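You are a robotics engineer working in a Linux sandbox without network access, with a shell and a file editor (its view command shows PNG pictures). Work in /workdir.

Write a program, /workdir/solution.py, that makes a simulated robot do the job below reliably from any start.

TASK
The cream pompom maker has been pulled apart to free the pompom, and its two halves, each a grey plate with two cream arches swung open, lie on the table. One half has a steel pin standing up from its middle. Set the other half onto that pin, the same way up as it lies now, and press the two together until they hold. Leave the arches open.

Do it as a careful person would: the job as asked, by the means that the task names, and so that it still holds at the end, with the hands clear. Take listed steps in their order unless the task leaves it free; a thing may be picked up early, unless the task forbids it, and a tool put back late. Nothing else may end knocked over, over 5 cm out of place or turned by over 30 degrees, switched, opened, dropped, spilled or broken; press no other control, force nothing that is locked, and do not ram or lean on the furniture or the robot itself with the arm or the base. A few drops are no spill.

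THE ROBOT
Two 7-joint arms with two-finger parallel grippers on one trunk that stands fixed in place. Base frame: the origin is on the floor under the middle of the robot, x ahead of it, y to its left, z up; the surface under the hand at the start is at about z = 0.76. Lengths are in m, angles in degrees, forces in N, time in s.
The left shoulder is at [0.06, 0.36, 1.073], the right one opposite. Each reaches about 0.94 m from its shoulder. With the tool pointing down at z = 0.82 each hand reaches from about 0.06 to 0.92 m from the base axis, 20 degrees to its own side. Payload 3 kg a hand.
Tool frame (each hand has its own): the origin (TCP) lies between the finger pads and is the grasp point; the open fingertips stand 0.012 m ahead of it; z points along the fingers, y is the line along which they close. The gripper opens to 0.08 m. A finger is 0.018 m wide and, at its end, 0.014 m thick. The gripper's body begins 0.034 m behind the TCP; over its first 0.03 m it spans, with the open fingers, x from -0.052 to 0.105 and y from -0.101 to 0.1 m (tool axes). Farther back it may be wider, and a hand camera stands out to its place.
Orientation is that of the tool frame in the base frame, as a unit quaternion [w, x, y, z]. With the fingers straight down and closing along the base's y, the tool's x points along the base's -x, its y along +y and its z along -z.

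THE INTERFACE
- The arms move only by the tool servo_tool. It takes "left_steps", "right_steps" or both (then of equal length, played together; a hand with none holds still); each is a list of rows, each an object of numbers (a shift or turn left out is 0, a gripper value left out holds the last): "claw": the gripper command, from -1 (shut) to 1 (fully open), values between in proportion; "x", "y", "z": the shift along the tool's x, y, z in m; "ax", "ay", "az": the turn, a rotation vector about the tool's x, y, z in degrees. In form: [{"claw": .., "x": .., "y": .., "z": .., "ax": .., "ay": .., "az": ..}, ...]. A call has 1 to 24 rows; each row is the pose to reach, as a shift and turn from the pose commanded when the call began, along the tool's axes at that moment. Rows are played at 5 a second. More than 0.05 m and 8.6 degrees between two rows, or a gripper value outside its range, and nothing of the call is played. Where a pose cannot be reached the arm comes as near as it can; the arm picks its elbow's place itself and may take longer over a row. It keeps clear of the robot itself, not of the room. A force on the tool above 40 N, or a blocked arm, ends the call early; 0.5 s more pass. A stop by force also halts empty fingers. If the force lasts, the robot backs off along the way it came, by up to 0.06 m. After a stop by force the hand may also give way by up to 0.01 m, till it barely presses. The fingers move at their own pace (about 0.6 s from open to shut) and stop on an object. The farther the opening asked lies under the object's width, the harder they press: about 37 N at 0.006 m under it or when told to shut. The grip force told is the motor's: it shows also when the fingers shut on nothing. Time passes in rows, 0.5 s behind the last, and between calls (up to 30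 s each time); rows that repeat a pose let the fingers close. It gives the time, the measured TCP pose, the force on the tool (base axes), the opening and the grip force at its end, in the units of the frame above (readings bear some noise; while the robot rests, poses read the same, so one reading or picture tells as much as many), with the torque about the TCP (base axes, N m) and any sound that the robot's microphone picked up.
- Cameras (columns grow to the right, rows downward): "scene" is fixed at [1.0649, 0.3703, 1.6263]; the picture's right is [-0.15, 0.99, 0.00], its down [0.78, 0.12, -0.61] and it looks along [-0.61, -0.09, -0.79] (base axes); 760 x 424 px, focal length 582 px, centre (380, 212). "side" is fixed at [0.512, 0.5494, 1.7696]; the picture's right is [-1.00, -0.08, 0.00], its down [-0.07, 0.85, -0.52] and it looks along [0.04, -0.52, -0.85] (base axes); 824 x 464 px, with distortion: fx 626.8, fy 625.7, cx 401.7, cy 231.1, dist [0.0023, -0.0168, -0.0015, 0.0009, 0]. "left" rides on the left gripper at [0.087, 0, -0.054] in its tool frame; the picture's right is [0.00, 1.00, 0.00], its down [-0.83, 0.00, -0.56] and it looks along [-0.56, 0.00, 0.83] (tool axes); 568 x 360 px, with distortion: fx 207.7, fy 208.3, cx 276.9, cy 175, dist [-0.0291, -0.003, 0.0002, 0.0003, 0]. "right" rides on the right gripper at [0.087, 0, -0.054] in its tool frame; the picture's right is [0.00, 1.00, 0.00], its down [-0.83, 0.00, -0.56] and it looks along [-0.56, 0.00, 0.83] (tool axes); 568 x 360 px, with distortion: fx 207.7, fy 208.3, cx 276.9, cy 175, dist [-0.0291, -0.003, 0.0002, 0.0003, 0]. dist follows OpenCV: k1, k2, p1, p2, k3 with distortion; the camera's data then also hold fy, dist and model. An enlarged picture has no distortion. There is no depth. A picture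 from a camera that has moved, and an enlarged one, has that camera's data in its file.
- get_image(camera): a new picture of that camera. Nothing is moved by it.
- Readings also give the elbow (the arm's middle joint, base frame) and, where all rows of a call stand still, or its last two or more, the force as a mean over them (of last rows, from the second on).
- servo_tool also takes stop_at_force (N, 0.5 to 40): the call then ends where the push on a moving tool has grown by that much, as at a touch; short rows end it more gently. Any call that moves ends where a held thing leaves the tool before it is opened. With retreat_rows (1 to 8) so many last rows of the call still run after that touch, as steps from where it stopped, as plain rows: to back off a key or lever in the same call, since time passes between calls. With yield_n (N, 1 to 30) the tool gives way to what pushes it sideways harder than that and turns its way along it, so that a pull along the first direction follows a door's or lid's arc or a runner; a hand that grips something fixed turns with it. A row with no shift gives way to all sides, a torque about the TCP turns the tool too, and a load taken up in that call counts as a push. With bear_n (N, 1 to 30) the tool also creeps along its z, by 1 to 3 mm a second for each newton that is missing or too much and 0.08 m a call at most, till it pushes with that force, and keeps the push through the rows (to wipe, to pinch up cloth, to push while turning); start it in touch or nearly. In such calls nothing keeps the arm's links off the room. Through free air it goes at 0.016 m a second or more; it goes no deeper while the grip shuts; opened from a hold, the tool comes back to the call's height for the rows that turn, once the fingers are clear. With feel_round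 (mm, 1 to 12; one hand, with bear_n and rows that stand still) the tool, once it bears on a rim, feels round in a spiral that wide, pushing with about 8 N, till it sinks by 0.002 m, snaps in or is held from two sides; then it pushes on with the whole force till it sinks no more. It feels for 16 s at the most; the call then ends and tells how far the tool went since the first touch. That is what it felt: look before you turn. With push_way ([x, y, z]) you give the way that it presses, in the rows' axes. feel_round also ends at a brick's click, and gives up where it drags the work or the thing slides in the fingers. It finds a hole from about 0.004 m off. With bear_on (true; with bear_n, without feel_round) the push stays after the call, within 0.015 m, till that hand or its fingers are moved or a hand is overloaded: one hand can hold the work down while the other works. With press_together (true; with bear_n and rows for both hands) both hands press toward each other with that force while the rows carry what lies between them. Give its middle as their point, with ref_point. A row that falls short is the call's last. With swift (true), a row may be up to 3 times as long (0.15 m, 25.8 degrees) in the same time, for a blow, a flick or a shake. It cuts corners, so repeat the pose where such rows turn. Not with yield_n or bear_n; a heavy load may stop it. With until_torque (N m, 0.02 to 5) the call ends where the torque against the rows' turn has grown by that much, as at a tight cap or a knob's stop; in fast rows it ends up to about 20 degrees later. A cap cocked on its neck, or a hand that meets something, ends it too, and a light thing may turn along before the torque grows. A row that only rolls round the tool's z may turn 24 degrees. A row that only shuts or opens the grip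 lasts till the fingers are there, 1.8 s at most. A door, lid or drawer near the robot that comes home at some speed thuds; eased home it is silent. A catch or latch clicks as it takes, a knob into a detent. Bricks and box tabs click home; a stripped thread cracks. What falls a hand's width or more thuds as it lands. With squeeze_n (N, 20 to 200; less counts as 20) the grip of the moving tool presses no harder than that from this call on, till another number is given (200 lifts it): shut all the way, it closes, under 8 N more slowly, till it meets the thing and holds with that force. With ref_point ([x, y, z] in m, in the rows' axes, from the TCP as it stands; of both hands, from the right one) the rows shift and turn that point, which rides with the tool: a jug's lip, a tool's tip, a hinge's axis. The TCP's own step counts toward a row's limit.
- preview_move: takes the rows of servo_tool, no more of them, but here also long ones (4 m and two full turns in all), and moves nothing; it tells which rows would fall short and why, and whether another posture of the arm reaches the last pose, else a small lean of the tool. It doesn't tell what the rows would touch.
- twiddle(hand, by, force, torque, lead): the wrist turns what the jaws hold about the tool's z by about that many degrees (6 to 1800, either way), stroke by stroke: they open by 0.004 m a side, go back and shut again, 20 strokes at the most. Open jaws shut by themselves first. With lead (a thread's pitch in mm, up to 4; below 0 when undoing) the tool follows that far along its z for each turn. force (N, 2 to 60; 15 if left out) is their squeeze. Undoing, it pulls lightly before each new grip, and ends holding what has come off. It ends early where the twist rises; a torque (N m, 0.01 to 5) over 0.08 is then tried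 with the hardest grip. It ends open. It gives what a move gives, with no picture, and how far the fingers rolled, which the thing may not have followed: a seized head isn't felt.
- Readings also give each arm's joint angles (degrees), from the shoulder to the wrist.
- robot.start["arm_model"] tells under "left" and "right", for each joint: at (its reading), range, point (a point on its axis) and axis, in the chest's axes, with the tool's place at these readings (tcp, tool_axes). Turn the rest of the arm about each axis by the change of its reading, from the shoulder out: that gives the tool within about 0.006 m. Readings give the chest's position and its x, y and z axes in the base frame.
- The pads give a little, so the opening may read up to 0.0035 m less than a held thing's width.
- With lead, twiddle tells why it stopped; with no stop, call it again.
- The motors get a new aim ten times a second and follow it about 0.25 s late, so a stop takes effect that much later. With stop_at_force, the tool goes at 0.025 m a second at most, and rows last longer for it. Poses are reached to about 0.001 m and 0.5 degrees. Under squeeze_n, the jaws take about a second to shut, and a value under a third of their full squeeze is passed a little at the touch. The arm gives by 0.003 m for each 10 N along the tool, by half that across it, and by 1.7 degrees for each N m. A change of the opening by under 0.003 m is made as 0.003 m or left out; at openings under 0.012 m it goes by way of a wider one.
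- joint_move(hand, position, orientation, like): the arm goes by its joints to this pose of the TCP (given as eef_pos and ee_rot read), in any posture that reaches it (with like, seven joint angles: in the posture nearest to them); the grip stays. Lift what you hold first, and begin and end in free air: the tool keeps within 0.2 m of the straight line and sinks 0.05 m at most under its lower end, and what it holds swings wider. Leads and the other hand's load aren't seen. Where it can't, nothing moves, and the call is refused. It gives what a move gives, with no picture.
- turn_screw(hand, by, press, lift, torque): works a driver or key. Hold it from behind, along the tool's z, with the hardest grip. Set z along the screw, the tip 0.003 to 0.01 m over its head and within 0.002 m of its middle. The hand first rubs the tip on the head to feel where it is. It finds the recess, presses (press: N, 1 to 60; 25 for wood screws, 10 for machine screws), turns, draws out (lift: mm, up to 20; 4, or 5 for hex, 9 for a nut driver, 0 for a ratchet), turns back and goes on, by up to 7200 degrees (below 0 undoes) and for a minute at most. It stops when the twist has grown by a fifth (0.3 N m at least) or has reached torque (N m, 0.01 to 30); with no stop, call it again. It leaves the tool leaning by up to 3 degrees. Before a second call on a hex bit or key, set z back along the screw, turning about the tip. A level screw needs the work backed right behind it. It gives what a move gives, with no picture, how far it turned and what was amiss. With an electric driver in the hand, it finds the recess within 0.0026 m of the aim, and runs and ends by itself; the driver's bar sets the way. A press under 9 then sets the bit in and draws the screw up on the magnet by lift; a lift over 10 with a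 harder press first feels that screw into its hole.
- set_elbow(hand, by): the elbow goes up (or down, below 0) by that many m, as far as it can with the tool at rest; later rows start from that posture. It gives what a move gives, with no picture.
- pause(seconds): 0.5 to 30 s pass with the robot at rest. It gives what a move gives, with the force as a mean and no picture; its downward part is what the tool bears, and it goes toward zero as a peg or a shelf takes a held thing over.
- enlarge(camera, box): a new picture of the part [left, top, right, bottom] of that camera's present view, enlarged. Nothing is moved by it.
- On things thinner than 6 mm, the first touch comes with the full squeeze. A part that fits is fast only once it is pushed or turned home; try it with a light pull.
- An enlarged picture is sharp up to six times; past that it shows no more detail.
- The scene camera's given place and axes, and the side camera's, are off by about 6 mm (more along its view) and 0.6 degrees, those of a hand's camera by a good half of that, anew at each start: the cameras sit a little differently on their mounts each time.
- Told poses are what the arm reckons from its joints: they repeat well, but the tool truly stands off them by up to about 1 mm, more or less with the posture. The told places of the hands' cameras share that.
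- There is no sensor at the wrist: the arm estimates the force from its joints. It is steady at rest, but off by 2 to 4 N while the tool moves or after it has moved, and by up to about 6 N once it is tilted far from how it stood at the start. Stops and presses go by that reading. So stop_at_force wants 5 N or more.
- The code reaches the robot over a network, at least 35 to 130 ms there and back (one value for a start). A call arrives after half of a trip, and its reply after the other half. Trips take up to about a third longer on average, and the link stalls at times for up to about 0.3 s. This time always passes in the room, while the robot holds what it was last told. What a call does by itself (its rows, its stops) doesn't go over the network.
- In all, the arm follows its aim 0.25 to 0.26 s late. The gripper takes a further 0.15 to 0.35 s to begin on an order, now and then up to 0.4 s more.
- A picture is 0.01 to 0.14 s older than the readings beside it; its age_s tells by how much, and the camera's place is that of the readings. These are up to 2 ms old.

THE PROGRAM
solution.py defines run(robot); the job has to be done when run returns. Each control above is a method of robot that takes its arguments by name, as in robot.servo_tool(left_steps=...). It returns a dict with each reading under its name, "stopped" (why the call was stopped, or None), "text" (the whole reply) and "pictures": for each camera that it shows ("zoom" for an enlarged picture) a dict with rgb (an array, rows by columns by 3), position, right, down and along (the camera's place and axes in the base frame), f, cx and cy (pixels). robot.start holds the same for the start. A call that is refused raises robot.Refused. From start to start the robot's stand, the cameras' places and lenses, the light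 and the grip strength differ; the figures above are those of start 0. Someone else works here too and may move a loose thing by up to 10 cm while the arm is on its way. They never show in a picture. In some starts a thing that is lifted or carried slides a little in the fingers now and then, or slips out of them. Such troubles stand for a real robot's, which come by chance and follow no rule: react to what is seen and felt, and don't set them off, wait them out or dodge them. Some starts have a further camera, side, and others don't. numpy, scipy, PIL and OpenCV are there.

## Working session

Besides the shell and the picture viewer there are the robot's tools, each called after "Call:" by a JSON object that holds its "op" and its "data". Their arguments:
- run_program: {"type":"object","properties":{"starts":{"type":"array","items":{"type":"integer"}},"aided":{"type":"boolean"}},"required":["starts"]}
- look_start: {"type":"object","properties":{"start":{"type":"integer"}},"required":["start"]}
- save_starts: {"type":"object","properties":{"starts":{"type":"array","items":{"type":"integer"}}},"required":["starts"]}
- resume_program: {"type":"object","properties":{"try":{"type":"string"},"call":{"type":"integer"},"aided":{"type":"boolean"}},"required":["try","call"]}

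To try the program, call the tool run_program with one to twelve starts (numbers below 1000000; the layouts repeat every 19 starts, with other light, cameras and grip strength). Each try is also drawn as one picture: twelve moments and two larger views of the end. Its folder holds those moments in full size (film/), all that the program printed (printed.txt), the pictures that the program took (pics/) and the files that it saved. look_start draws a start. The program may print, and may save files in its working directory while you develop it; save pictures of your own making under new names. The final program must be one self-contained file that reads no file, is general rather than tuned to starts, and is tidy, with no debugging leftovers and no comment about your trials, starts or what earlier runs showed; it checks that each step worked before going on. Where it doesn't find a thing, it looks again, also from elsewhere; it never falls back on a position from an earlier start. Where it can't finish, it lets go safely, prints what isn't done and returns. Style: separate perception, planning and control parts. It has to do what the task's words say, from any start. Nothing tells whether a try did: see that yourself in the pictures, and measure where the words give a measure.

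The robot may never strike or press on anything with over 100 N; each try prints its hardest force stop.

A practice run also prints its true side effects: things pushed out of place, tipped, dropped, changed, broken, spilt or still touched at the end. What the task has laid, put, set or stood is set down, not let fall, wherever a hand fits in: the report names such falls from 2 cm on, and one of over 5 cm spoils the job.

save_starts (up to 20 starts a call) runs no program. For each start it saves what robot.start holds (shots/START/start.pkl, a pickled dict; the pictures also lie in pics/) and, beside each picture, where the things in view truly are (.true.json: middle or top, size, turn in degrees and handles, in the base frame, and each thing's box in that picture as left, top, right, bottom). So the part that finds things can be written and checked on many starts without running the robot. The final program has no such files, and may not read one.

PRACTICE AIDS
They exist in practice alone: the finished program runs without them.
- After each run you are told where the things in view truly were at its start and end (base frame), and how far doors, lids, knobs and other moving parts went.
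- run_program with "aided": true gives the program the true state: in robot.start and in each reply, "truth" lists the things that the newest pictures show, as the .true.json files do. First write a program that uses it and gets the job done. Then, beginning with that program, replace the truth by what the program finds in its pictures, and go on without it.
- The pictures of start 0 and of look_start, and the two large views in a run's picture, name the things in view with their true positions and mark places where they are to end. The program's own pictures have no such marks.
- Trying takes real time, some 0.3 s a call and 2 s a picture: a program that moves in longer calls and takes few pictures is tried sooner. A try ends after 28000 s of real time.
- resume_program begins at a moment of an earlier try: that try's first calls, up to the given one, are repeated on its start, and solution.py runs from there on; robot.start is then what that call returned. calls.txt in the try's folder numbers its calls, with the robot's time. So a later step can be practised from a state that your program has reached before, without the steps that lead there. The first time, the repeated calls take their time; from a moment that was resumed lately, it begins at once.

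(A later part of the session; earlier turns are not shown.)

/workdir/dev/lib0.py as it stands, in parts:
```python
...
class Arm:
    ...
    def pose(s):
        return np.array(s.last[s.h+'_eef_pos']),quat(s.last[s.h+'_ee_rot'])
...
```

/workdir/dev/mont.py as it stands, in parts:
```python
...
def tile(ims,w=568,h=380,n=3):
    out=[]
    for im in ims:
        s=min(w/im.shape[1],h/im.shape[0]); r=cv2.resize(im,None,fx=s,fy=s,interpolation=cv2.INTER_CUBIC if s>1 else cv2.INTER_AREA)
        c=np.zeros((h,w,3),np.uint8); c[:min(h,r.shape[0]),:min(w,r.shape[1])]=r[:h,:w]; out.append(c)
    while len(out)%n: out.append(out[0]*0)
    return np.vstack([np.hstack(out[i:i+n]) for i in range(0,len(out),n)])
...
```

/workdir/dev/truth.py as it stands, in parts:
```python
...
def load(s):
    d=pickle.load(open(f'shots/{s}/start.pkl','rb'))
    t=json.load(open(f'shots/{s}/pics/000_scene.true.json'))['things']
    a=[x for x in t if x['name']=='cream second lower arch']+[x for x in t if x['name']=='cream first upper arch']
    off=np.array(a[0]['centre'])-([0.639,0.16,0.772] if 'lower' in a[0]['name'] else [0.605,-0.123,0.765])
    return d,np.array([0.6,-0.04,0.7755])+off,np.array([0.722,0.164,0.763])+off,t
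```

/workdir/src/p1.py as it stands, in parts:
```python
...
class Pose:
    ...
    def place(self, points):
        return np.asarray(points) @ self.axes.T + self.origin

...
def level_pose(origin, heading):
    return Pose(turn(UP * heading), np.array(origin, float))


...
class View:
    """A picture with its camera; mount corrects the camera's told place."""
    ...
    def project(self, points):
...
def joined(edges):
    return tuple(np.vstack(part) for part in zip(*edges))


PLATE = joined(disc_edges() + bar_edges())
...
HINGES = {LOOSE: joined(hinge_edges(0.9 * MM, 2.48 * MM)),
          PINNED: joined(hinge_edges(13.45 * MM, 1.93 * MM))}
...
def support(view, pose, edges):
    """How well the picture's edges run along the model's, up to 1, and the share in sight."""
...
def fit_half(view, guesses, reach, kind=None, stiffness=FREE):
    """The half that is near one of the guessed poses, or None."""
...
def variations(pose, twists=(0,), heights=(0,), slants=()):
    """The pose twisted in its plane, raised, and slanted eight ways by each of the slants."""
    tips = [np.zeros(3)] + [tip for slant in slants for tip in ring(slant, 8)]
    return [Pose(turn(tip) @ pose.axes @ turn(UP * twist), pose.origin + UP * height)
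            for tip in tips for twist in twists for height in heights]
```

```bash
cd /workdir && ls -la . src dev runs && cat src/p1.py
```

```text
.:
total 48
drwxr-xr-x  9 agent agent 4096 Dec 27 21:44 .
drwxr-xr-x 22 root  root  4096 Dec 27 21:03 ..
drwxr-xr-x  2 agent agent 4096 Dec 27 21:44 dev
drwxr-xr-x  2 agent agent 4096 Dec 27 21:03 pics
drwxr-xr-x 11 agent agent 4096 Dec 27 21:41 runs
drwxr-xr-x 61 agent agent 4096 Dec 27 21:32 shots
-rw-r--r--  1 agent agent 4709 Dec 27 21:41 solution.py
drwxr-xr-x  2 agent agent 4096 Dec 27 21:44 src
drwxr-xr-x  3 agent agent 4096 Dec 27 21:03 start0
-rw-r--r--  1 agent agent  651 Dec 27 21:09 summ.py
drwxr-xr-x  2 agent agent 4096 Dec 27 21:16 view

dev:
total 64
drwxr-xr-x 2 agent agent 4096 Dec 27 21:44 .
drwxr-xr-x 9 agent agent 4096 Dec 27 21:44 ..
-rw-r--r-- 1 agent agent 4659 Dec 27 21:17 calib.py
-rw-r--r-- 1 agent agent 1563 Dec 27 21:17 calib2.py
-rw-r--r-- 1 agent agent 1555 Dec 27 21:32 col.py
-rw-r--r-- 1 agent agent 1408 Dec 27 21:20 inhand.py
-rw-r--r-- 1 agent agent 1727 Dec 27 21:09 lib0.py
-rw-r--r-- 1 agent agent 2021 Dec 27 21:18 lib1.py
-rw-r--r-- 1 agent agent  559 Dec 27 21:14 mont.py
-rw-r--r-- 1 agent agent 1568 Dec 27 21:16 ortho.py
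-rw-r--r-- 1 agent agent  883 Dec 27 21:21 t1.py
-rw-r--r-- 1 agent agent 1064 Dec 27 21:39 t2.py
-rw-r--r-- 1 agent agent  805 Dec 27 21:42 t3.py
-rw-r--r-- 1 agent agent  644 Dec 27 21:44 tcoarse.py
-rw-r--r-- 1 agent agent  557 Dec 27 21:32 truth.py

runs:
total 44
drwxr-xr-x 11 agent agent 4096 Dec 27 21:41 .
drwxr-xr-x  9 agent agent 4096 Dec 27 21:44 ..
drwxr-xr-x  4 agent agent 4096 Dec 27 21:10 002_start0
drwxr-xr-x  4 agent agent 4096 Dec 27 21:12 003_start0
drwxr-xr-x  4 agent agent 4096 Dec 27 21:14 004_start0
drwxr-xr-x  4 agent agent 4096 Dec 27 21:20 005_start0
drwxr-xr-x  4 agent agent 4096 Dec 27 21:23 006_start0
drwxr-xr-x  4 agent agent 4096 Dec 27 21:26 007_start0
drwxr-xr-x  3 agent agent 4096 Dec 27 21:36 010_start0
drwxr-xr-x  4 agent agent 4096 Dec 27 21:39 011_start2
drwxr-xr-x  4 agent agent 4096 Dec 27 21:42 012_start3

src:
total 28
drwxr-xr-x 2 agent agent  4096 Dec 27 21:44 .
drwxr-xr-x 9 agent agent  4096 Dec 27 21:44 ..
-rw-r--r-- 1 agent agent 18061 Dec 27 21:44 p1.py
"""Joins the two halves of the cream pompom maker.

One hand looks at both halves, takes the loose one by the rim of its plate,
lines its hub up with the pin by sight, presses it home and tries the joint
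with a light pull.

Parts: geometry, perception, planning, control, the job.
Lengths are in m, angles in degrees, forces in N.
"""
import itertools
from dataclasses import dataclass

import cv2
import numpy as np
from scipy.optimize import least_squares
from scipy.spatial.transform import Rotation

# =============================================================================
# Geometry
# =============================================================================

MM = 0.001
UP = np.array([0.0, 0.0, 1.0])
TABLE = 0.76


def turn(vector):
    """The rotation matrix of a rotation vector."""
    return Rotation.from_rotvec(vector, degrees=True).as_matrix()


def turn_of(matrix):
    """The rotation vector of a rotation matrix."""
    return Rotation.from_matrix(matrix).as_rotvec(degrees=True)


def wrap(angle, period=360.0):
    return (angle + period / 2) % period - period / 2


def ring(radius, count, centre=(0.0, 0.0, 0.0)):
    angles = np.linspace(0, 2 * np.pi, count, endpoint=False)
    return radius * np.c_[np.cos(angles), np.sin(angles), np.zeros(count)] + centre


def corners(box):
    return np.array(list(itertools.product(*box)))


@dataclass
class Pose:
    axes: np.ndarray
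    origin: np.ndarray

    def __matmul__(self, other):
        return Pose(self.axes @ other.axes, self.place(other.origin))

    def place(self, points):
        return np.asarray(points) @ self.axes.T + self.origin

    def inverse(self):
        return Pose(self.axes.T, -self.axes.T @ self.origin)

    def shifted(self, by):
        return Pose(self.axes, self.origin + by)

    def turned(self, vector):
        return Pose(turn(vector) @ self.axes, self.origin)

    @property
    def heading(self):
        return np.degrees(np.arctan2(self.axes[1, 0], self.axes[0, 0]))

    @property
    def slant(self):
        return np.degrees(np.arccos(np.clip(self.axes[2, 2], -1, 1)))


def level_pose(origin, heading):
    return Pose(turn(UP * heading), np.array(origin, float))


# A half's frame: origin in the middle of its disc's top face, x along its bar, z up.
DISC_RADIUS = 24 * MM
HINGE = 42.5 * MM
LOOSE, PINNED = "loose half", "half with the pin"
DISC_HEIGHT = {LOOSE: 15.5 * MM, PINNED: 3.0 * MM}   # lying on the table
HUB_DEPTH = 15.5 * MM                                # the loose half's hub under its disc
PIN_HEIGHT = 23.5 * MM                               # the pin's tip over its disc
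SEATED_GAP = 29.3 * MM                               # disc to disc, pressed home
LOOSE_LIMBS = np.array([                             # the bar, the arches and their tabs
    [(-48, 48), (-8, 8), (-3, 1)],
    [(37, 140), (-14, 5), (-16, -2)], [(-140, -37), (-5, 14), (-16, -2)],
    [(52, 118), (0, 30), (-16, -4)], [(-118, -52), (-30, 0), (-16, -4)]]) * MM

FINGERS_DOWN = np.diag([-1.0, 1.0, -1.0])
CAMERA_ON_TOOL = np.array([0.087, 0.0, -0.054])


def gripper_boxes(opening):
    """The fingers, body, back box and camera as boxes in the tool frame."""
    half = opening / 2 / MM
    boxes = [[(-23, 23), (-101, 101), (-100, -34)],
             [(-52, -28), (-17, 17), (-82, -44)],
             [(74, 111), (-17, 17), (-84, -49)]]
    for side in (-1, 1):
        boxes.append([(-9, 9), sorted((side * half, side * (half + 14))), (-10, 12)])
        boxes.append([(-11, 11), sorted((side * (half + 6), side * (half + 25))), (-34, -10)])
    return np.array(boxes) * MM


# =============================================================================
# Perception
# =============================================================================

class View:
    """A picture with its camera; mount corrects the camera's told place."""

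    def __init__(self, picture, mount=None):
        self.rgb = np.ascontiguousarray(picture["rgb"])
        axes = np.column_stack([picture[key] for key in ("right", "down", "along")])
        self.told = Pose(Rotation.from_matrix(axes).as_matrix(), np.array(picture["position"], float))
        self.camera = self.told if mount is None else self.told @ mount
        self.focal = np.array([picture["f"], picture.get("fy", picture["f"])])
        self.centre = np.array([picture["cx"], picture["cy"]])
        self.distortion = picture.get("dist", np.zeros(5))
        self.usable = np.ones(self.rgb.shape[:2], np.float32)
        root = cv2.GaussianBlur(np.sqrt(self.rgb.astype(np.float32) / 255), (0, 0), 1.0)
        grey = root.mean(axis=2)
        self.tones = np.dstack([grey, 3 * (root[..., 0] - root[..., 2]), 3 * (root[..., 1] - grey)])

    def project(self, points):
        local = (np.asarray(points) - self.camera.origin) @ self.camera.axes
        flat = np.clip(local[..., :2] / np.maximum(local[..., 2:], 1e-3), -1.9, 1.9)
        x, y = flat[..., 0], flat[..., 1]
        k1, k2, p1, p2, k3 = self.distortion
        r2 = np.minimum(x * x + y * y, 4.0)
        gain = 1 + r2 * (k1 + r2 * (k2 + r2 * k3))
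        bent = np.stack([x * gain + 2 * p1 * x * y + p2 * (r2 + 2 * x * x),
                         y * gain + 2 * p2 * x * y + p1 * (r2 + 2 * y * y)], axis=-1)
        return bent * self.focal + self.centre

    def sample(self, image, points):
        """The image's values at a two-dimensional array of points."""
        pixels = self.project(points).astype(np.float32)
        return cv2.remap(image, pixels[..., 0], pixels[..., 1], cv2.INTER_LINEAR)

    def blind(self, outlines):
        """Leaves out what lies behind these convex bodies, each given by points."""
        for points in outlines:
            hull = cv2.convexHull(np.round(self.project(points)).astype(np.int32))
            cv2.fillConvexPoly(self.usable, hull, 0.0)


def plane_grid(xs, ys, height=0.0):
    x, y = np.meshgrid(xs, ys)
    return np.dstack([x, y, np.full_like(x, height)])


# ---- Overview: where on the table could a half be, and what stands in the way

MAP_STEP = 2 * MM
MAP_X, MAP_Y = np.arange(0.25, 1.10, MAP_STEP), np.arange(-0.70, 0.70, MAP_STEP)


@dataclass
class Spot:
    place: np.ndarray
    heading: float
    score: float


@dataclass
class Lump:
    centre: np.ndarray
    radius: float


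def table_contrast(view, height):
    """Maps of how much warmer, greener and lighter each place is than the wood round it."""
    grid = plane_grid(MAP_X, MAP_Y, height)
    seen = view.sample(view.usable, grid) > 0.99
    colours = view.sample(view.rgb, grid)
    if seen.any():
        colours[~seen] = np.median(colours[seen], axis=0)
    wood = cv2.medianBlur(colours, 81)
    smooth = cv2.GaussianBlur(colours.astype(np.float32), (0, 0), 0.7)
    red, green, blue = np.moveaxis(np.log((smooth + 4) / (wood + 4.0)), 2, 0) * seen
    return red - blue, green - (red + blue) / 2, (red + green + blue) / 3


def spots_in(view):
    """Grey discs of the right size, scored by a bar and a cream arch at either end."""
    warm, green, light = table_contrast(view, TABLE + 10 * MM)
    grey = np.exp(-((warm + 0.27) / 0.14) ** 2 - ((green + 0.02) / 0.06) ** 2 - (light / 0.7) ** 4)
    cream = (np.clip(green / 0.03, 0, 1) * np.clip(light / 0.25, 0, 1)
             * np.exp(-((warm + 0.05) / 0.22) ** 4 - (green / 0.14) ** 4))
    radius = np.hypot(*np.mgrid[-20:21, -20:21]) * MAP_STEP
    inside, outside = radius < 22 * MM, (radius > 30 * MM) & (radius < 38 * MM)
    discs = cv2.filter2D(grey, -1, inside / inside.sum() - outside / outside.sum())
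    peaks = (discs == cv2.dilate(discs, np.ones((21, 21)))) & (discs > 0.2)

    bar = np.array([(x, y, 0) for x in range(26, 40, 2) for y in (-3, 0, 3)]) * MM
    arch = np.vstack([ring(r * MM, 24)[:11] for r in (17, 23, 29)]) + np.array([85, -6, 0]) * MM
    headings = np.arange(0.0, 180.0, 3.0)
    turns = turn(np.outer(headings, UP))

    def cover(image, place, points):
        at = ((np.einsum("hij,nj->hni", turns, points)[..., :2] + place
               - (MAP_X[0], MAP_Y[0])) / MAP_STEP).astype(np.float32)
        return cv2.remap(image, at[..., 0], at[..., 1], cv2.INTER_LINEAR).mean(axis=1)

    spots = []
    for row, column in zip(*np.nonzero(peaks)):
        place = np.array([MAP_X[column], MAP_Y[row]])
        bars = sum(cover(grey, place, side * bar) for side in (-1, 1)) / 2
        arches = sum(cover(cream, place, side * arch) for side in (-1, 1)) / 2
        best = np.argmax(bars + 2 * arches)
        score = (discs[row, column] + 0.5 * bars[best]) * (0.1 + arches[best])
        spots.append(Spot(place, headings[best], score))
    return spots


def find_spots(views):
    """The likely places of the halves in all these views, best first."""
    merged = []
    for spot in sorted((s for view in views for s in spots_in(view)), key=lambda s: -s.score):
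        same = [other for other in merged if np.linalg.norm(other.place - spot.place) < 0.035]
        if same:
            same[0].score += 0.3 * spot.score
        else:
            merged.append(spot)
    return sorted((spot for spot in merged if spot.score > 0.04), key=lambda s: -s.score)


def find_lumps(view):
    """Strongly coloured things, such as the pompom, each as a ball on the table."""
    height = TABLE + 28 * MM
    warm, green, _ = table_contrast(view, height)
    foreign = ((np.abs(warm) > 0.6) | (np.abs(green) > 0.3)).astype(np.uint8)
    foreign = cv2.morphologyEx(foreign, cv2.MORPH_CLOSE, np.ones((3, 3)))
    depth = cv2.distanceTransform(foreign, cv2.DIST_L2, 5) * MAP_STEP
    count, labels = cv2.connectedComponents((depth > 12 * MM).astype(np.uint8))
    lumps = []
    for label in range(1, count):
        radius = depth[labels == label].max()
        rows, columns = np.nonzero((labels == label) & (depth > 0.6 * radius))
        lumps.append(Lump(np.array([MAP_X[columns].mean(), MAP_Y[rows].mean(), height]), radius))
    return lumps


# ---- Close view: the exact pose of a half from the edges of its plate

def circle_edges(centre, radius, outward=1):
    return ring(radius, 24, centre), outward * ring(1.0, 24)


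def disc_edges():
    """Points on the six holes and the scalloped rim, with normals that leave the plate."""
    def rim(angles):
        radius = DISC_RADIUS - 0.9 * MM * (1 - np.abs(np.cos(6 * angles)))
        return (radius * np.array([np.cos(angles), np.sin(angles), 0 * angles])).T

    edges = [circle_edges(16.8 * MM * np.array([np.cos(a), np.sin(a), 0]), 3.36 * MM, -1)
             for a in np.radians([50, 90, 130, 230, 270, 310])]
    angles = np.array([lobe + off for lobe in range(0, 360, 30) for off in (-10, -6, -2, 2, 6, 10)])
    angles = np.radians(angles[np.abs(wrap(angles, 180)) > 24])
    along = rim(angles + 1e-4) - rim(angles - 1e-4)
    edges.append((rim(angles), np.cross(along / np.linalg.norm(along, axis=1)[:, None], UP)))
    return edges


def bar_edges():
    xs = np.arange(25, 38, 1.0)
    return [(np.c_[sx * xs, sy * (6.75 - 0.09 * (xs - 23)), 0 * xs] * MM,
             np.tile([sx * 0.09, sy * 0.996, 0.0], (len(xs), 1))) for sx in (-1, 1) for sy in (-1, 1)]


def hinge_edges(height, *radii):
    return [circle_edges((side * HINGE, 0, height), radius) for side in (-1, 1) for radius in radii]


def joined(edges):
    return tuple(np.vstack(part) for part in zip(*edges))


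PLATE = joined(disc_edges() + bar_edges())
DISC = joined(disc_edges())
HINGES = {LOOSE: joined(hinge_edges(0.9 * MM, 2.48 * MM)),
          PINNED: joined(hinge_edges(13.45 * MM, 1.93 * MM))}
OUTLINE = {kind: joined([DISC, edges]) for kind, edges in HINGES.items()}
FREE = np.zeros(6)


def edge_field(view, points, blur):
    """Edge directions over a grid of points, as doubled angles that fade where edges are weak."""
    usable = cv2.erode(view.sample(view.usable, points), np.ones((5, 5)), borderValue=0)
    tones = cv2.GaussianBlur(view.sample(view.tones, points), (0, 0), blur)
    gx, gy = cv2.Sobel(tones, -1, 1, 0), cv2.Sobel(tones, -1, 0, 1)
    xx, yy, xy = (gx * gx).sum(axis=2), (gy * gy).sum(axis=2), (gx * gy).sum(axis=2)
    floor = np.median((xx + yy)[usable > 0.99]) if (usable > 0.99).any() else 1.0
    weight = (usable > 0.99) / (xx + yy + floor + 1e-6)
    return np.dstack([(xx - yy) * weight, 2 * xy * weight]).astype(np.float32), usable > 0.99


def edge_pattern(step, half_x, half_y):
    points, normals = PLATE
    pattern = np.zeros((2 * half_y + 1, 2 * half_x + 1, 2), np.float32)
    columns, rows = np.round(points[:, :2] / step).astype(int).T + np.array([[half_x], [half_y]])
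    np.add.at(pattern, (rows, columns), np.c_[normals[:, 0] ** 2 - normals[:, 1] ** 2,
                                              2 * normals[:, 0] * normals[:, 1]])
    return pattern / len(points)


def slide_to_match(view, pose, reach):
    """Slides a plate in its own plane to where its edges match best; gives score and pose."""
    step, half_x, half_y = 0.5 * MM, 80, 52
    spare = int(reach / step)
    grid = plane_grid(np.arange(-half_x - spare, half_x + spare + 1) * step,
                      np.arange(-half_y - spare, half_y + spare + 1) * step)
    field, _ = edge_field(view, pose.place(grid), 1.3)
    scores = cv2.matchTemplate(field, edge_pattern(step, half_x, half_y), cv2.TM_CCORR)
    _, score, _, (column, row) = cv2.minMaxLoc(scores)
    return score, pose.shifted(pose.axes @ np.array([column - spare, row - spare, 0]) * step)


def nearest_edges(view, pose, edges, reach):
    """Looks along each normal for an edge; gives its pixel, the normal there and a found flag."""
    points, normals = edges
    tangents = np.cross(UP, normals)
    offsets = np.linspace(-reach, reach, 31)
    lines = points[:, None] + normals[:, None] * offsets[None, :, None]
    profile = sum(view.sample(view.tones, pose.place(lines + tangents[:, None] * aside))
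                  for aside in (-0.2 * MM, 0, 0.2 * MM))
    slope = np.linalg.norm(profile[:, 2:] - profile[:, :-2], axis=2)
    before, middle, after = slope[:, :-2], slope[:, 1:-1], slope[:, 2:]
    merit = (middle > before) * (middle >= after) * middle * np.exp(-1.4 * (offsets[2:-2] / reach) ** 2)
    pick = np.arange(len(points)), merit.argmax(axis=1)
    curve = np.minimum(before[pick] - 2 * middle[pick] + after[pick], -1e-9)
    offset = offsets[2:-2][pick[1]] + (offsets[1] - offsets[0]) * 0.5 * (before[pick] - after[pick]) / curve
    found = (merit[pick] > 0) & (view.sample(view.usable, pose.place(lines)).min(axis=1) > 0.99)
    along = view.project(pose.place(points + 0.1 * MM * tangents)) - view.project(pose.place(points))
    across = along[:, ::-1] * (1, -1) / np.maximum(np.linalg.norm(along, axis=1), 1e-9)[:, None]
    return view.project(pose.place(points + normals * (offset * found)[:, None])), across, found


def fit_edges(view, pose, edges, reaches, stiffness=FREE):
    """Draws the pose onto the picture's edges.

    stiffness holds it to where it began, in pixels for each degree of turn and mm of shift.
    """
    def moved(change):
        return pose.turned(change[:3]).shifted(change[3:] * MM)

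    change = np.zeros(6)
    pixels_per_m = view.focal[0] / np.linalg.norm(pose.origin - view.camera.origin)
    for reach in reaches:
        pixels, across, found = nearest_edges(view, moved(change), edges, reach)
        noise = max(0.4, reach * pixels_per_m / 6)

        def misfit(trial):
            miss = ((view.project(moved(trial).place(edges[0])) - pixels) * across).sum(axis=1)[found]
            softened = np.sign(miss) * noise * np.sqrt(np.log1p((miss / noise) ** 2))
            return np.r_[softened, trial * stiffness, (trial - change) * 0.3]

        change = least_squares(misfit, change, method="lm", max_nfev=80).x
    return moved(change)


def support(view, pose, edges):
    """How well the picture's edges run along the model's, up to 1, and the share in sight."""
    points, normals = edges
    step = 0.25 * MM
    tangents = np.cross(UP, normals)

    def tones(shift):
        return view.sample(view.tones, pose.place(points + shift)[None])[0]

    seen = np.minimum(*(view.sample(view.usable, pose.place(points + side * 2 * MM * normals)[None])[0]
                        for side in (-1, 1))) > 0.99
    if not seen.any():
        return 0.0, 0.0
    across = ((tones(step * normals) - tones(-step * normals)) ** 2).sum(axis=1)
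    along = ((tones(step * tangents) - tones(-step * tangents)) ** 2).sum(axis=1)
    beside = ((tones(-5 * step * normals) - tones(-3 * step * normals)) ** 2).sum(axis=1)
    agreement = (across - along - beside) / (across + along + beside + 1e-5)
    return agreement[seen].mean(), seen.mean()


@dataclass
class Half:
    kind: str
    pose: Pose
    quality: float


GOOD_FIT = 0.45
WIDE = np.array([2.0, 1.5, 1.0, 0.7]) * MM
NARROW = np.array([1.2, 0.8, 0.6, 0.5]) * MM


def fit_half(view, guesses, reach, kind=None, stiffness=FREE):
    """The half that is near one of the guessed poses, or None."""
    matches = sorted((slide_to_match(view, guess, reach) for guess in guesses), key=lambda m: -m[0])
    best = None
    for _, start in matches[:4]:
        rough = fit_edges(view, start, DISC, WIDE, np.maximum(stiffness, 0.5))
        start = rough if stiffness is FREE else start
        fits = {k: fit_edges(view, start, OUTLINE[k], np.r_[WIDE[:2], NARROW], stiffness)
                for k in ([kind] if kind else OUTLINE)}
        seen_as = max(fits, key=lambda k: support(view, fits[k], HINGES[k])[0])
        quality, in_sight = support(view, fits[seen_as], DISC)
        if in_sight > 0.15 and quality > (best.quality if best else GOOD_FIT):
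            best = Half(seen_as, fits[seen_as], quality)
        if best and best.quality > 0.7:
            break
    return best


def variations(pose, twists=(0,), heights=(0,), slants=()):
    """The pose twisted in its plane, raised, and slanted eight ways by each of the slants."""
    tips = [np.zeros(3)] + [tip for slant in slants for tip in ring(slant, 8)]
    return [Pose(turn(tip) @ pose.axes @ turn(UP * twist), pose.origin + UP * height)
            for tip in tips for twist in twists for height in heights]
```

```bash
cd /workdir && cat dev/lib1.py && cat dev/truth.py && cat dev/tcoarse.py && cat dev/mont.py
```

```text
class Arm2:
    def __init__(s,robot,hand,yaw=0,tilt=0):
        s.r=robot; s.h=hand; s.last=robot.start
        s.p=np.array(s.last[hand+'_eef_pos']); s.yaw=yaw; s.tilt=tilt
    def pos(s): return np.array(s.last[s.h+'_eef_pos'])
    def show(s,tag):
        o=s.last;h=s.h
        print(tag,o['stopped'],o['clock'],'cmd',(s.p*1000).round(1),'err',((s.pos()-s.p)*1000).round(1),Rot.from_matrix(quat(o[h+'_ee_rot'])@down(s.yaw,s.tilt).T).as_rotvec(degrees=True).round(2),'F',o[h+'_wrist_force'],'open',o[h+'_opening'],o[h+'_gripper_force'],[l for l in o['text'].split('\n') if not l.startswith(('left','right','chest','clock'))])
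    def go(s,p=None,yaw=None,tilt=None,claw=None,step=0.03,astep=7,hold=1,tag='go',**k):
        a=np.r_[s.p,s.yaw,s.tilt]; b=np.r_[s.p if p is None else p,s.yaw if yaw is None else yaw,s.tilt if tilt is None else tilt]
        n=max(1,int(np.ceil(max(np.linalg.norm((b-a)[:3])/step,np.linalg.norm((b-a)[3:])/astep))))
        way=[a+(b-a)*i/n for i in list(range(1,n+1))+[n]*hold]
        for i in range(0,len(way),20):
            R0=down(s.yaw,s.tilt); rows=[]
            for q in way[i:i+20]:
                r=dict(zip(['x','y','z','ax','ay','az'],map(float,np.r_[R0.T@(q[:3]-s.p),Rot.from_matrix(R0.T@down(q[3],q[4])).as_rotvec(degrees=True)])))
                if claw is not None: r['claw']=claw
                rows.append(r)
            s.last=s.r.servo_tool(**{s.h+'_steps':rows},**k)
            s.p,s.yaw,s.tilt=q[:3],q[3],q[4]
            if s.last['stopped']: s.show(tag); s.p=s.pos(); return s.last
        s.show(tag); return s.last
    def look(s,name,T,rad=0.055):
        o=s.r.get_image(camera=s.h); pic=o['pictures'][s.h]
        u,v=project(pic,T)[0]
        half=max(30,rad*pic['f']/((T-pic['position'])@pic['along']))
        z=s.r.enlarge(camera=s.h,box=[max(0,int(u-half*1.2)),max(0,int(v-half*.8)),min(568,int(u+half*1.2)),min(360,int(v+half*.8))])
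        pickle.dump(dict(full=o,zoom=z,pose=s.last),open(name+'.pkl','wb'))
        return z['pictures']['zoom']
import json,pickle,glob,numpy as np
def starts(): return sorted(int(p.split('/')[1]) for p in glob.glob('shots/*'))
def load(s):
    d=pickle.load(open(f'shots/{s}/start.pkl','rb'))
    t=json.load(open(f'shots/{s}/pics/000_scene.true.json'))['things']
    a=[x for x in t if x['name']=='cream second lower arch']+[x for x in t if x['name']=='cream first upper arch']
    off=np.array(a[0]['centre'])-([0.639,0.16,0.772] if 'lower' in a[0]['name'] else [0.605,-0.123,0.765])
    return d,np.array([0.6,-0.04,0.7755])+off,np.array([0.722,0.164,0.763])+off,t
import sys,time;sys.path[:0]=['dev','src']
from p1 import *
import truth
np.set_printoptions(precision=3,suppress=True,linewidth=200)
for s in truth.starts():
    d,U,L,t=truth.load(s); t0=time.time()
    views=[View(p) for c,p in d['pictures'].items() if c!='side' or len(sys.argv)>1]
    sp=find_spots(views)
    out=[]
    for x in sp:
        for n,T,h in (('U',U,90),('L',L,1)):
            e=np.linalg.norm(x.place-T[:2])
            if e<0.03: out.append(f'{n} {x.score:.2f} e{e*1000:.0f} h{wrap(x.heading-h,180):.0f}'); break
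        else: out.append(f'?? {x.score:.2f} {x.place}')
    print(s,f'{time.time()-t0:.1f}s',' | '.join(out))
import sys,pickle,cv2,numpy as np
def tile(ims,w=568,h=380,n=3):
    out=[]
    for im in ims:
        s=min(w/im.shape[1],h/im.shape[0]); r=cv2.resize(im,None,fx=s,fy=s,interpolation=cv2.INTER_CUBIC if s>1 else cv2.INTER_AREA)
        c=np.zeros((h,w,3),np.uint8); c[:min(h,r.shape[0]),:min(w,r.shape[1])]=r[:h,:w]; out.append(c)
    while len(out)%n: out.append(out[0]*0)
    return np.vstack([np.hstack(out[i:i+n]) for i in range(0,len(out),n)])
if __name__=='__main__':
    ims=[cv2.imread(f) for f in sys.argv[2:]]
    cv2.imwrite(sys.argv[1],tile(ims))
```

```bash
cd /workdir && cat dev/lib0.py; ls runs/004_start0 runs/005_start0 runs/007_start0 runs/011_start2; head -c 3000 runs/005_start0/printed.txt; cat runs/005_start0/calls.txt | head -50
```

```text
import numpy as np, pickle, cv2
from scipy.spatial.transform import Rotation as Rot

def quat(q): return Rot.from_quat([q[1],q[2],q[3],q[0]]).as_matrix()
def down(yaw, tilt=0.0):
    return Rot.from_euler('z',yaw,degrees=True).as_matrix()@np.diag([-1.,1,-1])@Rot.from_euler('y',tilt,degrees=True).as_matrix()
class Arm:
    def __init__(s,robot,hand):
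        s.r=robot; s.h=hand; s.last=robot.start; s.n=0
    def pose(s):
        return np.array(s.last[s.h+'_eef_pos']),quat(s.last[s.h+'_ee_rot'])
    def rows(s,rows,**k):
        s.last=s.r.servo_tool(**{s.h+'_steps':rows},**k); return s.last
    def go(s,p,R,claw=None,step=0.03,astep=7,hold=1,**k):
        p=np.array(p,float)
        while True:
            p0,R0=s.pose()
            d=R0.T@(p-p0); w=Rot.from_matrix(R0.T@R).as_rotvec(degrees=True)
            n=max(1,int(np.ceil(max(np.linalg.norm(d)/step,np.linalg.norm(w)/astep))))
            m=min(n,24-hold)
            rows=[]
            for i in list(range(1,m+1))+[m]*hold:
                a=i/n
                r=dict(zip(['x','y','z','ax','ay','az'],map(float,np.r_[d*a,w*a])))
                if claw is not None: r['claw']=claw
                rows.append(r)
            o=s.rows(rows,**k)
            if m==n or o['stopped']: return o
    def save(s,name,o):
        pickle.dump(o,open(name+'.pkl','wb'))
def project(pic,P):
    P=np.atleast_2d(P)-pic['position']
    x=P@pic['right']/(P@pic['along']); y=P@pic['down']/(P@pic['along'])
    if 'dist' in pic and pic['dist'] is not None:
        k1,k2,p1,p2,k3=pic['dist']; r2=x*x+y*y; g=1+k1*r2+k2*r2**2+k3*r2**3
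        x,y=x*g+2*p1*x*y+p2*(r2+2*x*x),y*g+p1*(r2+2*y*y)+2*p2*x*y
    return np.c_[pic['f']*x+pic['cx'],pic.get('fy',pic['f'])*y+pic['cy']]
runs/004_start0:
calls.txt
film
film.png
l0.pkl
l1.pkl
l2.pkl
l3.pkl
l4.pkl
l5.pkl
pics
printed.txt
solution.py
u0.pkl
u1.pkl
u2.pkl
u3.pkl
u4.pkl

runs/005_start0:
a0.pkl
a1.pkl
a2.pkl
a3.pkl
a4.pkl
a5.pkl
a6.pkl
a7.pkl
calls.txt
film
film.png
pics
printed.txt
solution.py

runs/007_start0:
b1.pkl
b2.pkl
calls.txt
film
film.png
pics
printed.txt
solution.py

runs/011_start2:
calls.txt
film
film.png
log.pkl
pics
printed.txt
solution.py
go None 2.6 cmd [ 400. -500. 1000.] err [-0.6 -0.2  0.5] [0.23 0.11 0.  ] F [0.0, 0.1, -1.0] open 0.0801 0.2 []
go None 7.0 cmd [550. 200. 950.] err [ 0.3 -0.1  0.4] [ 0.02 -0.26 -0.1 ] F [2.4, -0.9, 0.8] open 0.0801 0.0 []
go None 11.0 cmd [600.  -40.  845.5] err [0.1 0.2 0.1] [ 0.19 -0.02 -0.09] F [2.5, -0.3, 0.8] open 0.062 0.1 []
[1.2, 40.9, 33.9, 110.5, -47.1, 20.2, -157.9]
go None 13.0 cmd [600.  -40.  777.5] err [0.3 0.1 0.1] [ 0.19 -0.02 -0.09] F [3.5, 2.2, 0.0] open 0.062 0.1 []
go None 14.9 cmd [600.  -40.  777.5] err [0.4 0.1 0.2] [ 0.19 -0.02 -0.09] F [3.7, 2.4, 0.1] open 0.0453 33.3 []
go None 16.9 cmd [600.  -40.  855.5] err [ 0.   0.2 -0.1] [ 0.17 -0.02  0.02] F [1.9, 2.0, 0.2] open 0.0453 33.4 []
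go None 22.4 cmd [722.2 164.  853. ] err [ 0.6  0.2 -0.3] [ 0.08 -0.1  -0.11] F [1.1, -0.4, 0.9] open 0.0453 33.8 []
[11.9, 38.2, 8.0, 98.9, -37.2, 40.1, -88.0]
go None 24.4 cmd [722.2 164.  813. ] err [0.1 0.1 0.1] [ 0.08 -0.1  -0.11] F [-0.4, -0.5, 3.8] open 0.0451 33.4 []
go None 25.5 cmd [722.4 164.  813. ] err [-0.1  0.2 -0. ] [ 0.08 -0.1  -0.11] F [-0.6, -0.6, 4.0] open 0.0453 33.0 []
go None 26.4 cmd [722.6 164.  813. ] err [-0.3  0.2 -0. ] [ 0.08 -0.1  -0.11] F [-0.7, -0.4, 3.9] open 0.0453 34.1 []
go None 27.4 cmd [722.8 164.  813. ] err [-0.5  0.2 -0. ] [ 0.08 -0.1  -0.11] F [-0.5, -0.6, 4.0] open 0.0453 33.6 []
go None 28.4 cmd [722.6 164.  813. ] err [-0.3  0.2 -0. ] [ 0.08 -0.1  -0.11] F [-0.7, -0.3, 3.8] open 0.0453 33.7 []
go None 29.3 cmd [722.4 164.  813. ] err [-0.1  0.2 -0. ] [ 0.08 -0.1  -0.11] F [-0.7, -0.5, 3.9] open 0.0453 33.6 []
go None 30.3 cmd [722.2 164.  813. ] err [ 0.1  0.2 -0. ] [ 0.08 -0.1  -0.11] F [-0.6, -0.5, 3.7] open 0.0453 33.2 []
go None 31.2 cmd [722.2 164.5 813. ] err [ 0.1 -0.3 -0. ] [ 0.08 -0.1  -0.11] F [-0.6, -0.6, 4.1] open 0.0453 33.7 []
go None 32.2 cmd [722.2 164.  813. ] err [ 0.1  0.2 -0. ] [ 0.08 -0.1  -0.11] F [-0.6, -0.7, 3.9] open 0.0453 33.2 []
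go None 33.2 cmd [722.2 164.  808. ] err [ 0.2  0.  -0.1] [ 0.08 -0.1  -0.11] F [1.4, -1.0, 3.6] open 0.0453 33.8 []
1 2.6 s servo_tool
2 7.0 s servo_tool
3 11.0 s servo_tool
4 11.0 s get_image
5 11.1 s enlarge
6 13.0 s servo_tool
7 13.1 s get_image
8 13.1 s enlarge
9 14.9 s servo_tool
10 14.9 s get_image
11 15.0 s enlarge
12 16.9 s servo_tool
13 17.0 s get_image
14 17.1 s enlarge
15 21.6 s servo_tool
16 22.4 s servo_tool
17 22.5 s get_image
18 22.5 s enlarge
19 22.6 s get_image
20 22.6 s enlarge
21 24.4 s servo_tool
22 24.5 s get_image
23 24.5 s enlarge
24 25.5 s servo_tool
25 26.4 s servo_tool
26 27.4 s servo_tool
27 28.4 s servo_tool
28 29.3 s servo_tool
29 30.3 s servo_tool
30 31.2 s servo_tool
31 32.2 s servo_tool
32 33.2 s servo_tool
33 33.2 s get_image
34 33.3 s enlarge
```

View /workdir/start0/pics/000_scene.png

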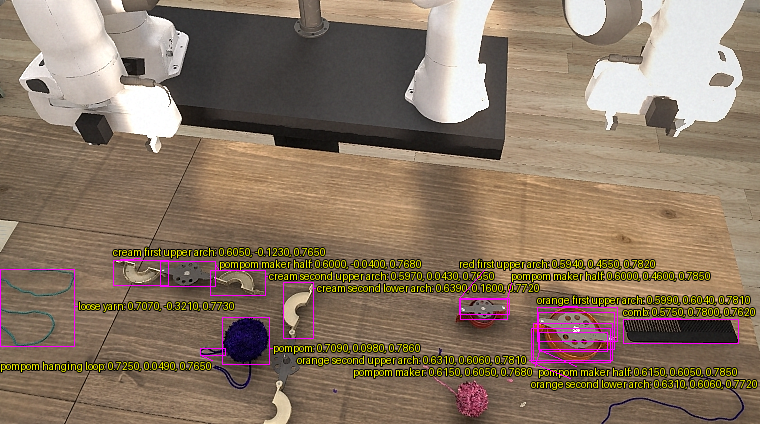

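```bash
cd /workdir && cat > dev/tclose.py <<'EOF'
import sys,time,pickle;sys.path[:0]=['dev','src']
from p1 import *
from mont import tile
np.set_printoptions(precision=2,suppress=True,linewidth=200)
def draw(view,half):
    im=view.rgb[...,::-1].copy()
    if half:
        for p in view.project(half.pose.place(joined([PLATE,HINGES[half.kind]])[0])):
            cv2.circle(im,tuple(np.round(p*16).astype(int)),14,(0,0,255),-1,cv2.LINE_AA,4)
    return im
if __name__=='__main__':
    rng=np.random.default_rng(0); ims=[]
    for name in ['l0','l1','l2','l3','l4','l5','u0','u1','u2','u3','u4']:
        d=pickle.load(open(f'runs/004_start0/{name}.pkl','rb'))
        T,h=((0.722,0.164),1) if name[0]=='l' else ((0.6,-0.04),90)
        for key,pic in (('full',d['full']['pictures']['left']),('zoom',d['zoom']['pictures']['zoom'])):
            v=View(pic); t0=time.time()
            g=level_pose((*(np.array(T)+rng.uniform(-1,1,2)*(0.015 if key=='full' else 0.003)),0.769),h+rng.uniform(-3,3))
            H=fit_half(v,variations(g,(-6,0,6),(-0.008,0,0.008)),0.03 if key=='full' else 0.008,stiffness=np.array([30,30,0,0,0,0.]))
            dist=np.linalg.norm(v.camera.origin-g.origin)
            if H: print(name,key,f'{time.time()-t0:.1f}s d={dist:.3f}',H.kind,H.pose.origin*1000,f'h={H.pose.heading:.1f} q={H.quality:.2f}',[round(support(v,H.pose,HINGES[k])[0],2) for k in HINGES])
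            else: print(name,key,'none',dist)
            if key=='zoom': ims.append(draw(v,H))
    cv2.imwrite('view/tclose.png',tile(ims,n=4,w=450,h=300))
EOF
python3 dev/tclose.py
```

```text
l0 full 0.7s d=0.149 half with the pin [723.93 168.67 762.76] h=2.0 q=0.50 [np.float32(-0.23), np.float32(0.19)]
l0 zoom 0.2s d=0.145 half with the pin [723.84 168.97 763.02] h=1.3 q=0.98 [np.float32(-0.22), np.float32(0.85)]
l1 full none 0.14613973650575857
l1 zoom 0.2s d=0.148 half with the pin [726.71 167.06 762.99] h=1.2 q=0.90 [np.float32(-0.34), np.float32(0.71)]
l2 full none 0.15689622465322878
l2 zoom 0.2s d=0.147 half with the pin [727.07 163.71 763.13] h=1.3 q=0.90 [np.float32(-0.4), np.float32(0.86)]
l3 full none 0.17440118141721145
l3 zoom 0.2s d=0.171 half with the pin [727.63 163.47 762.74] h=1.0 q=0.75 [np.float32(-0.42), np.float32(0.77)]
l4 full none 0.17925664930055898
l4 zoom 0.7s d=0.175 loose half [727.46 163.49 763.04] h=1.3 q=0.67 [0.0, 0.0]
l5 full 0.7s d=0.150 half with the pin [726.48 163.65 762.71] h=0.9 q=0.61 [np.float32(-0.35), np.float32(0.15)]
l5 zoom 0.2s d=0.149 half with the pin [726.72 163.51 763.44] h=1.2 q=0.99 [np.float32(-0.27), np.float32(0.94)]
u0 full 0.6s d=0.177 loose half [605.05 -41.72 773.08] h=91.7 q=0.47 [np.float32(-0.16), np.float32(-0.53)]
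u0 zoom 0.2s d=0.182 loose half [605.36 -40.35 776.12] h=90.3 q=0.99 [np.float32(0.32), np.float32(-0.32)]
u1 full 0.3s d=0.140 loose half [604.27 -40.91 776.72] h=89.7 q=0.77 [np.float32(0.02), np.float32(-0.4)]
u1 zoom 0.2s d=0.140 loose half [604.55 -40.9  776.53] h=90.2 q=0.98 [np.float32(0.28), np.float32(-0.4)]
u2 full 0.7s d=0.139 loose half [605.42 -38.14 773.56] h=91.1 q=0.52 [np.float32(-0.08), np.float32(-0.32)]
u2 zoom 0.2s d=0.146 loose half [604.8  -37.   775.69] h=90.2 q=0.95 [np.float32(0.79), np.float32(-0.32)]
u3 full 0.7s d=0.145 loose half [603.01 -35.11 774.15] h=89.8 q=0.58 [np.float32(0.24), np.float32(-0.27)]
u3 zoom 0.2s d=0.148 loose half [601.94 -34.97 775.84] h=90.1 q=0.98 [np.float32(0.79), np.float32(-0.18)]
u4 full none 0.18056564419393598
u4 zoom 0.2s d=0.184 loose half [602.47 -35.03 776.17] h=90.1 q=0.73 [np.float32(0.02), 0.0]
```

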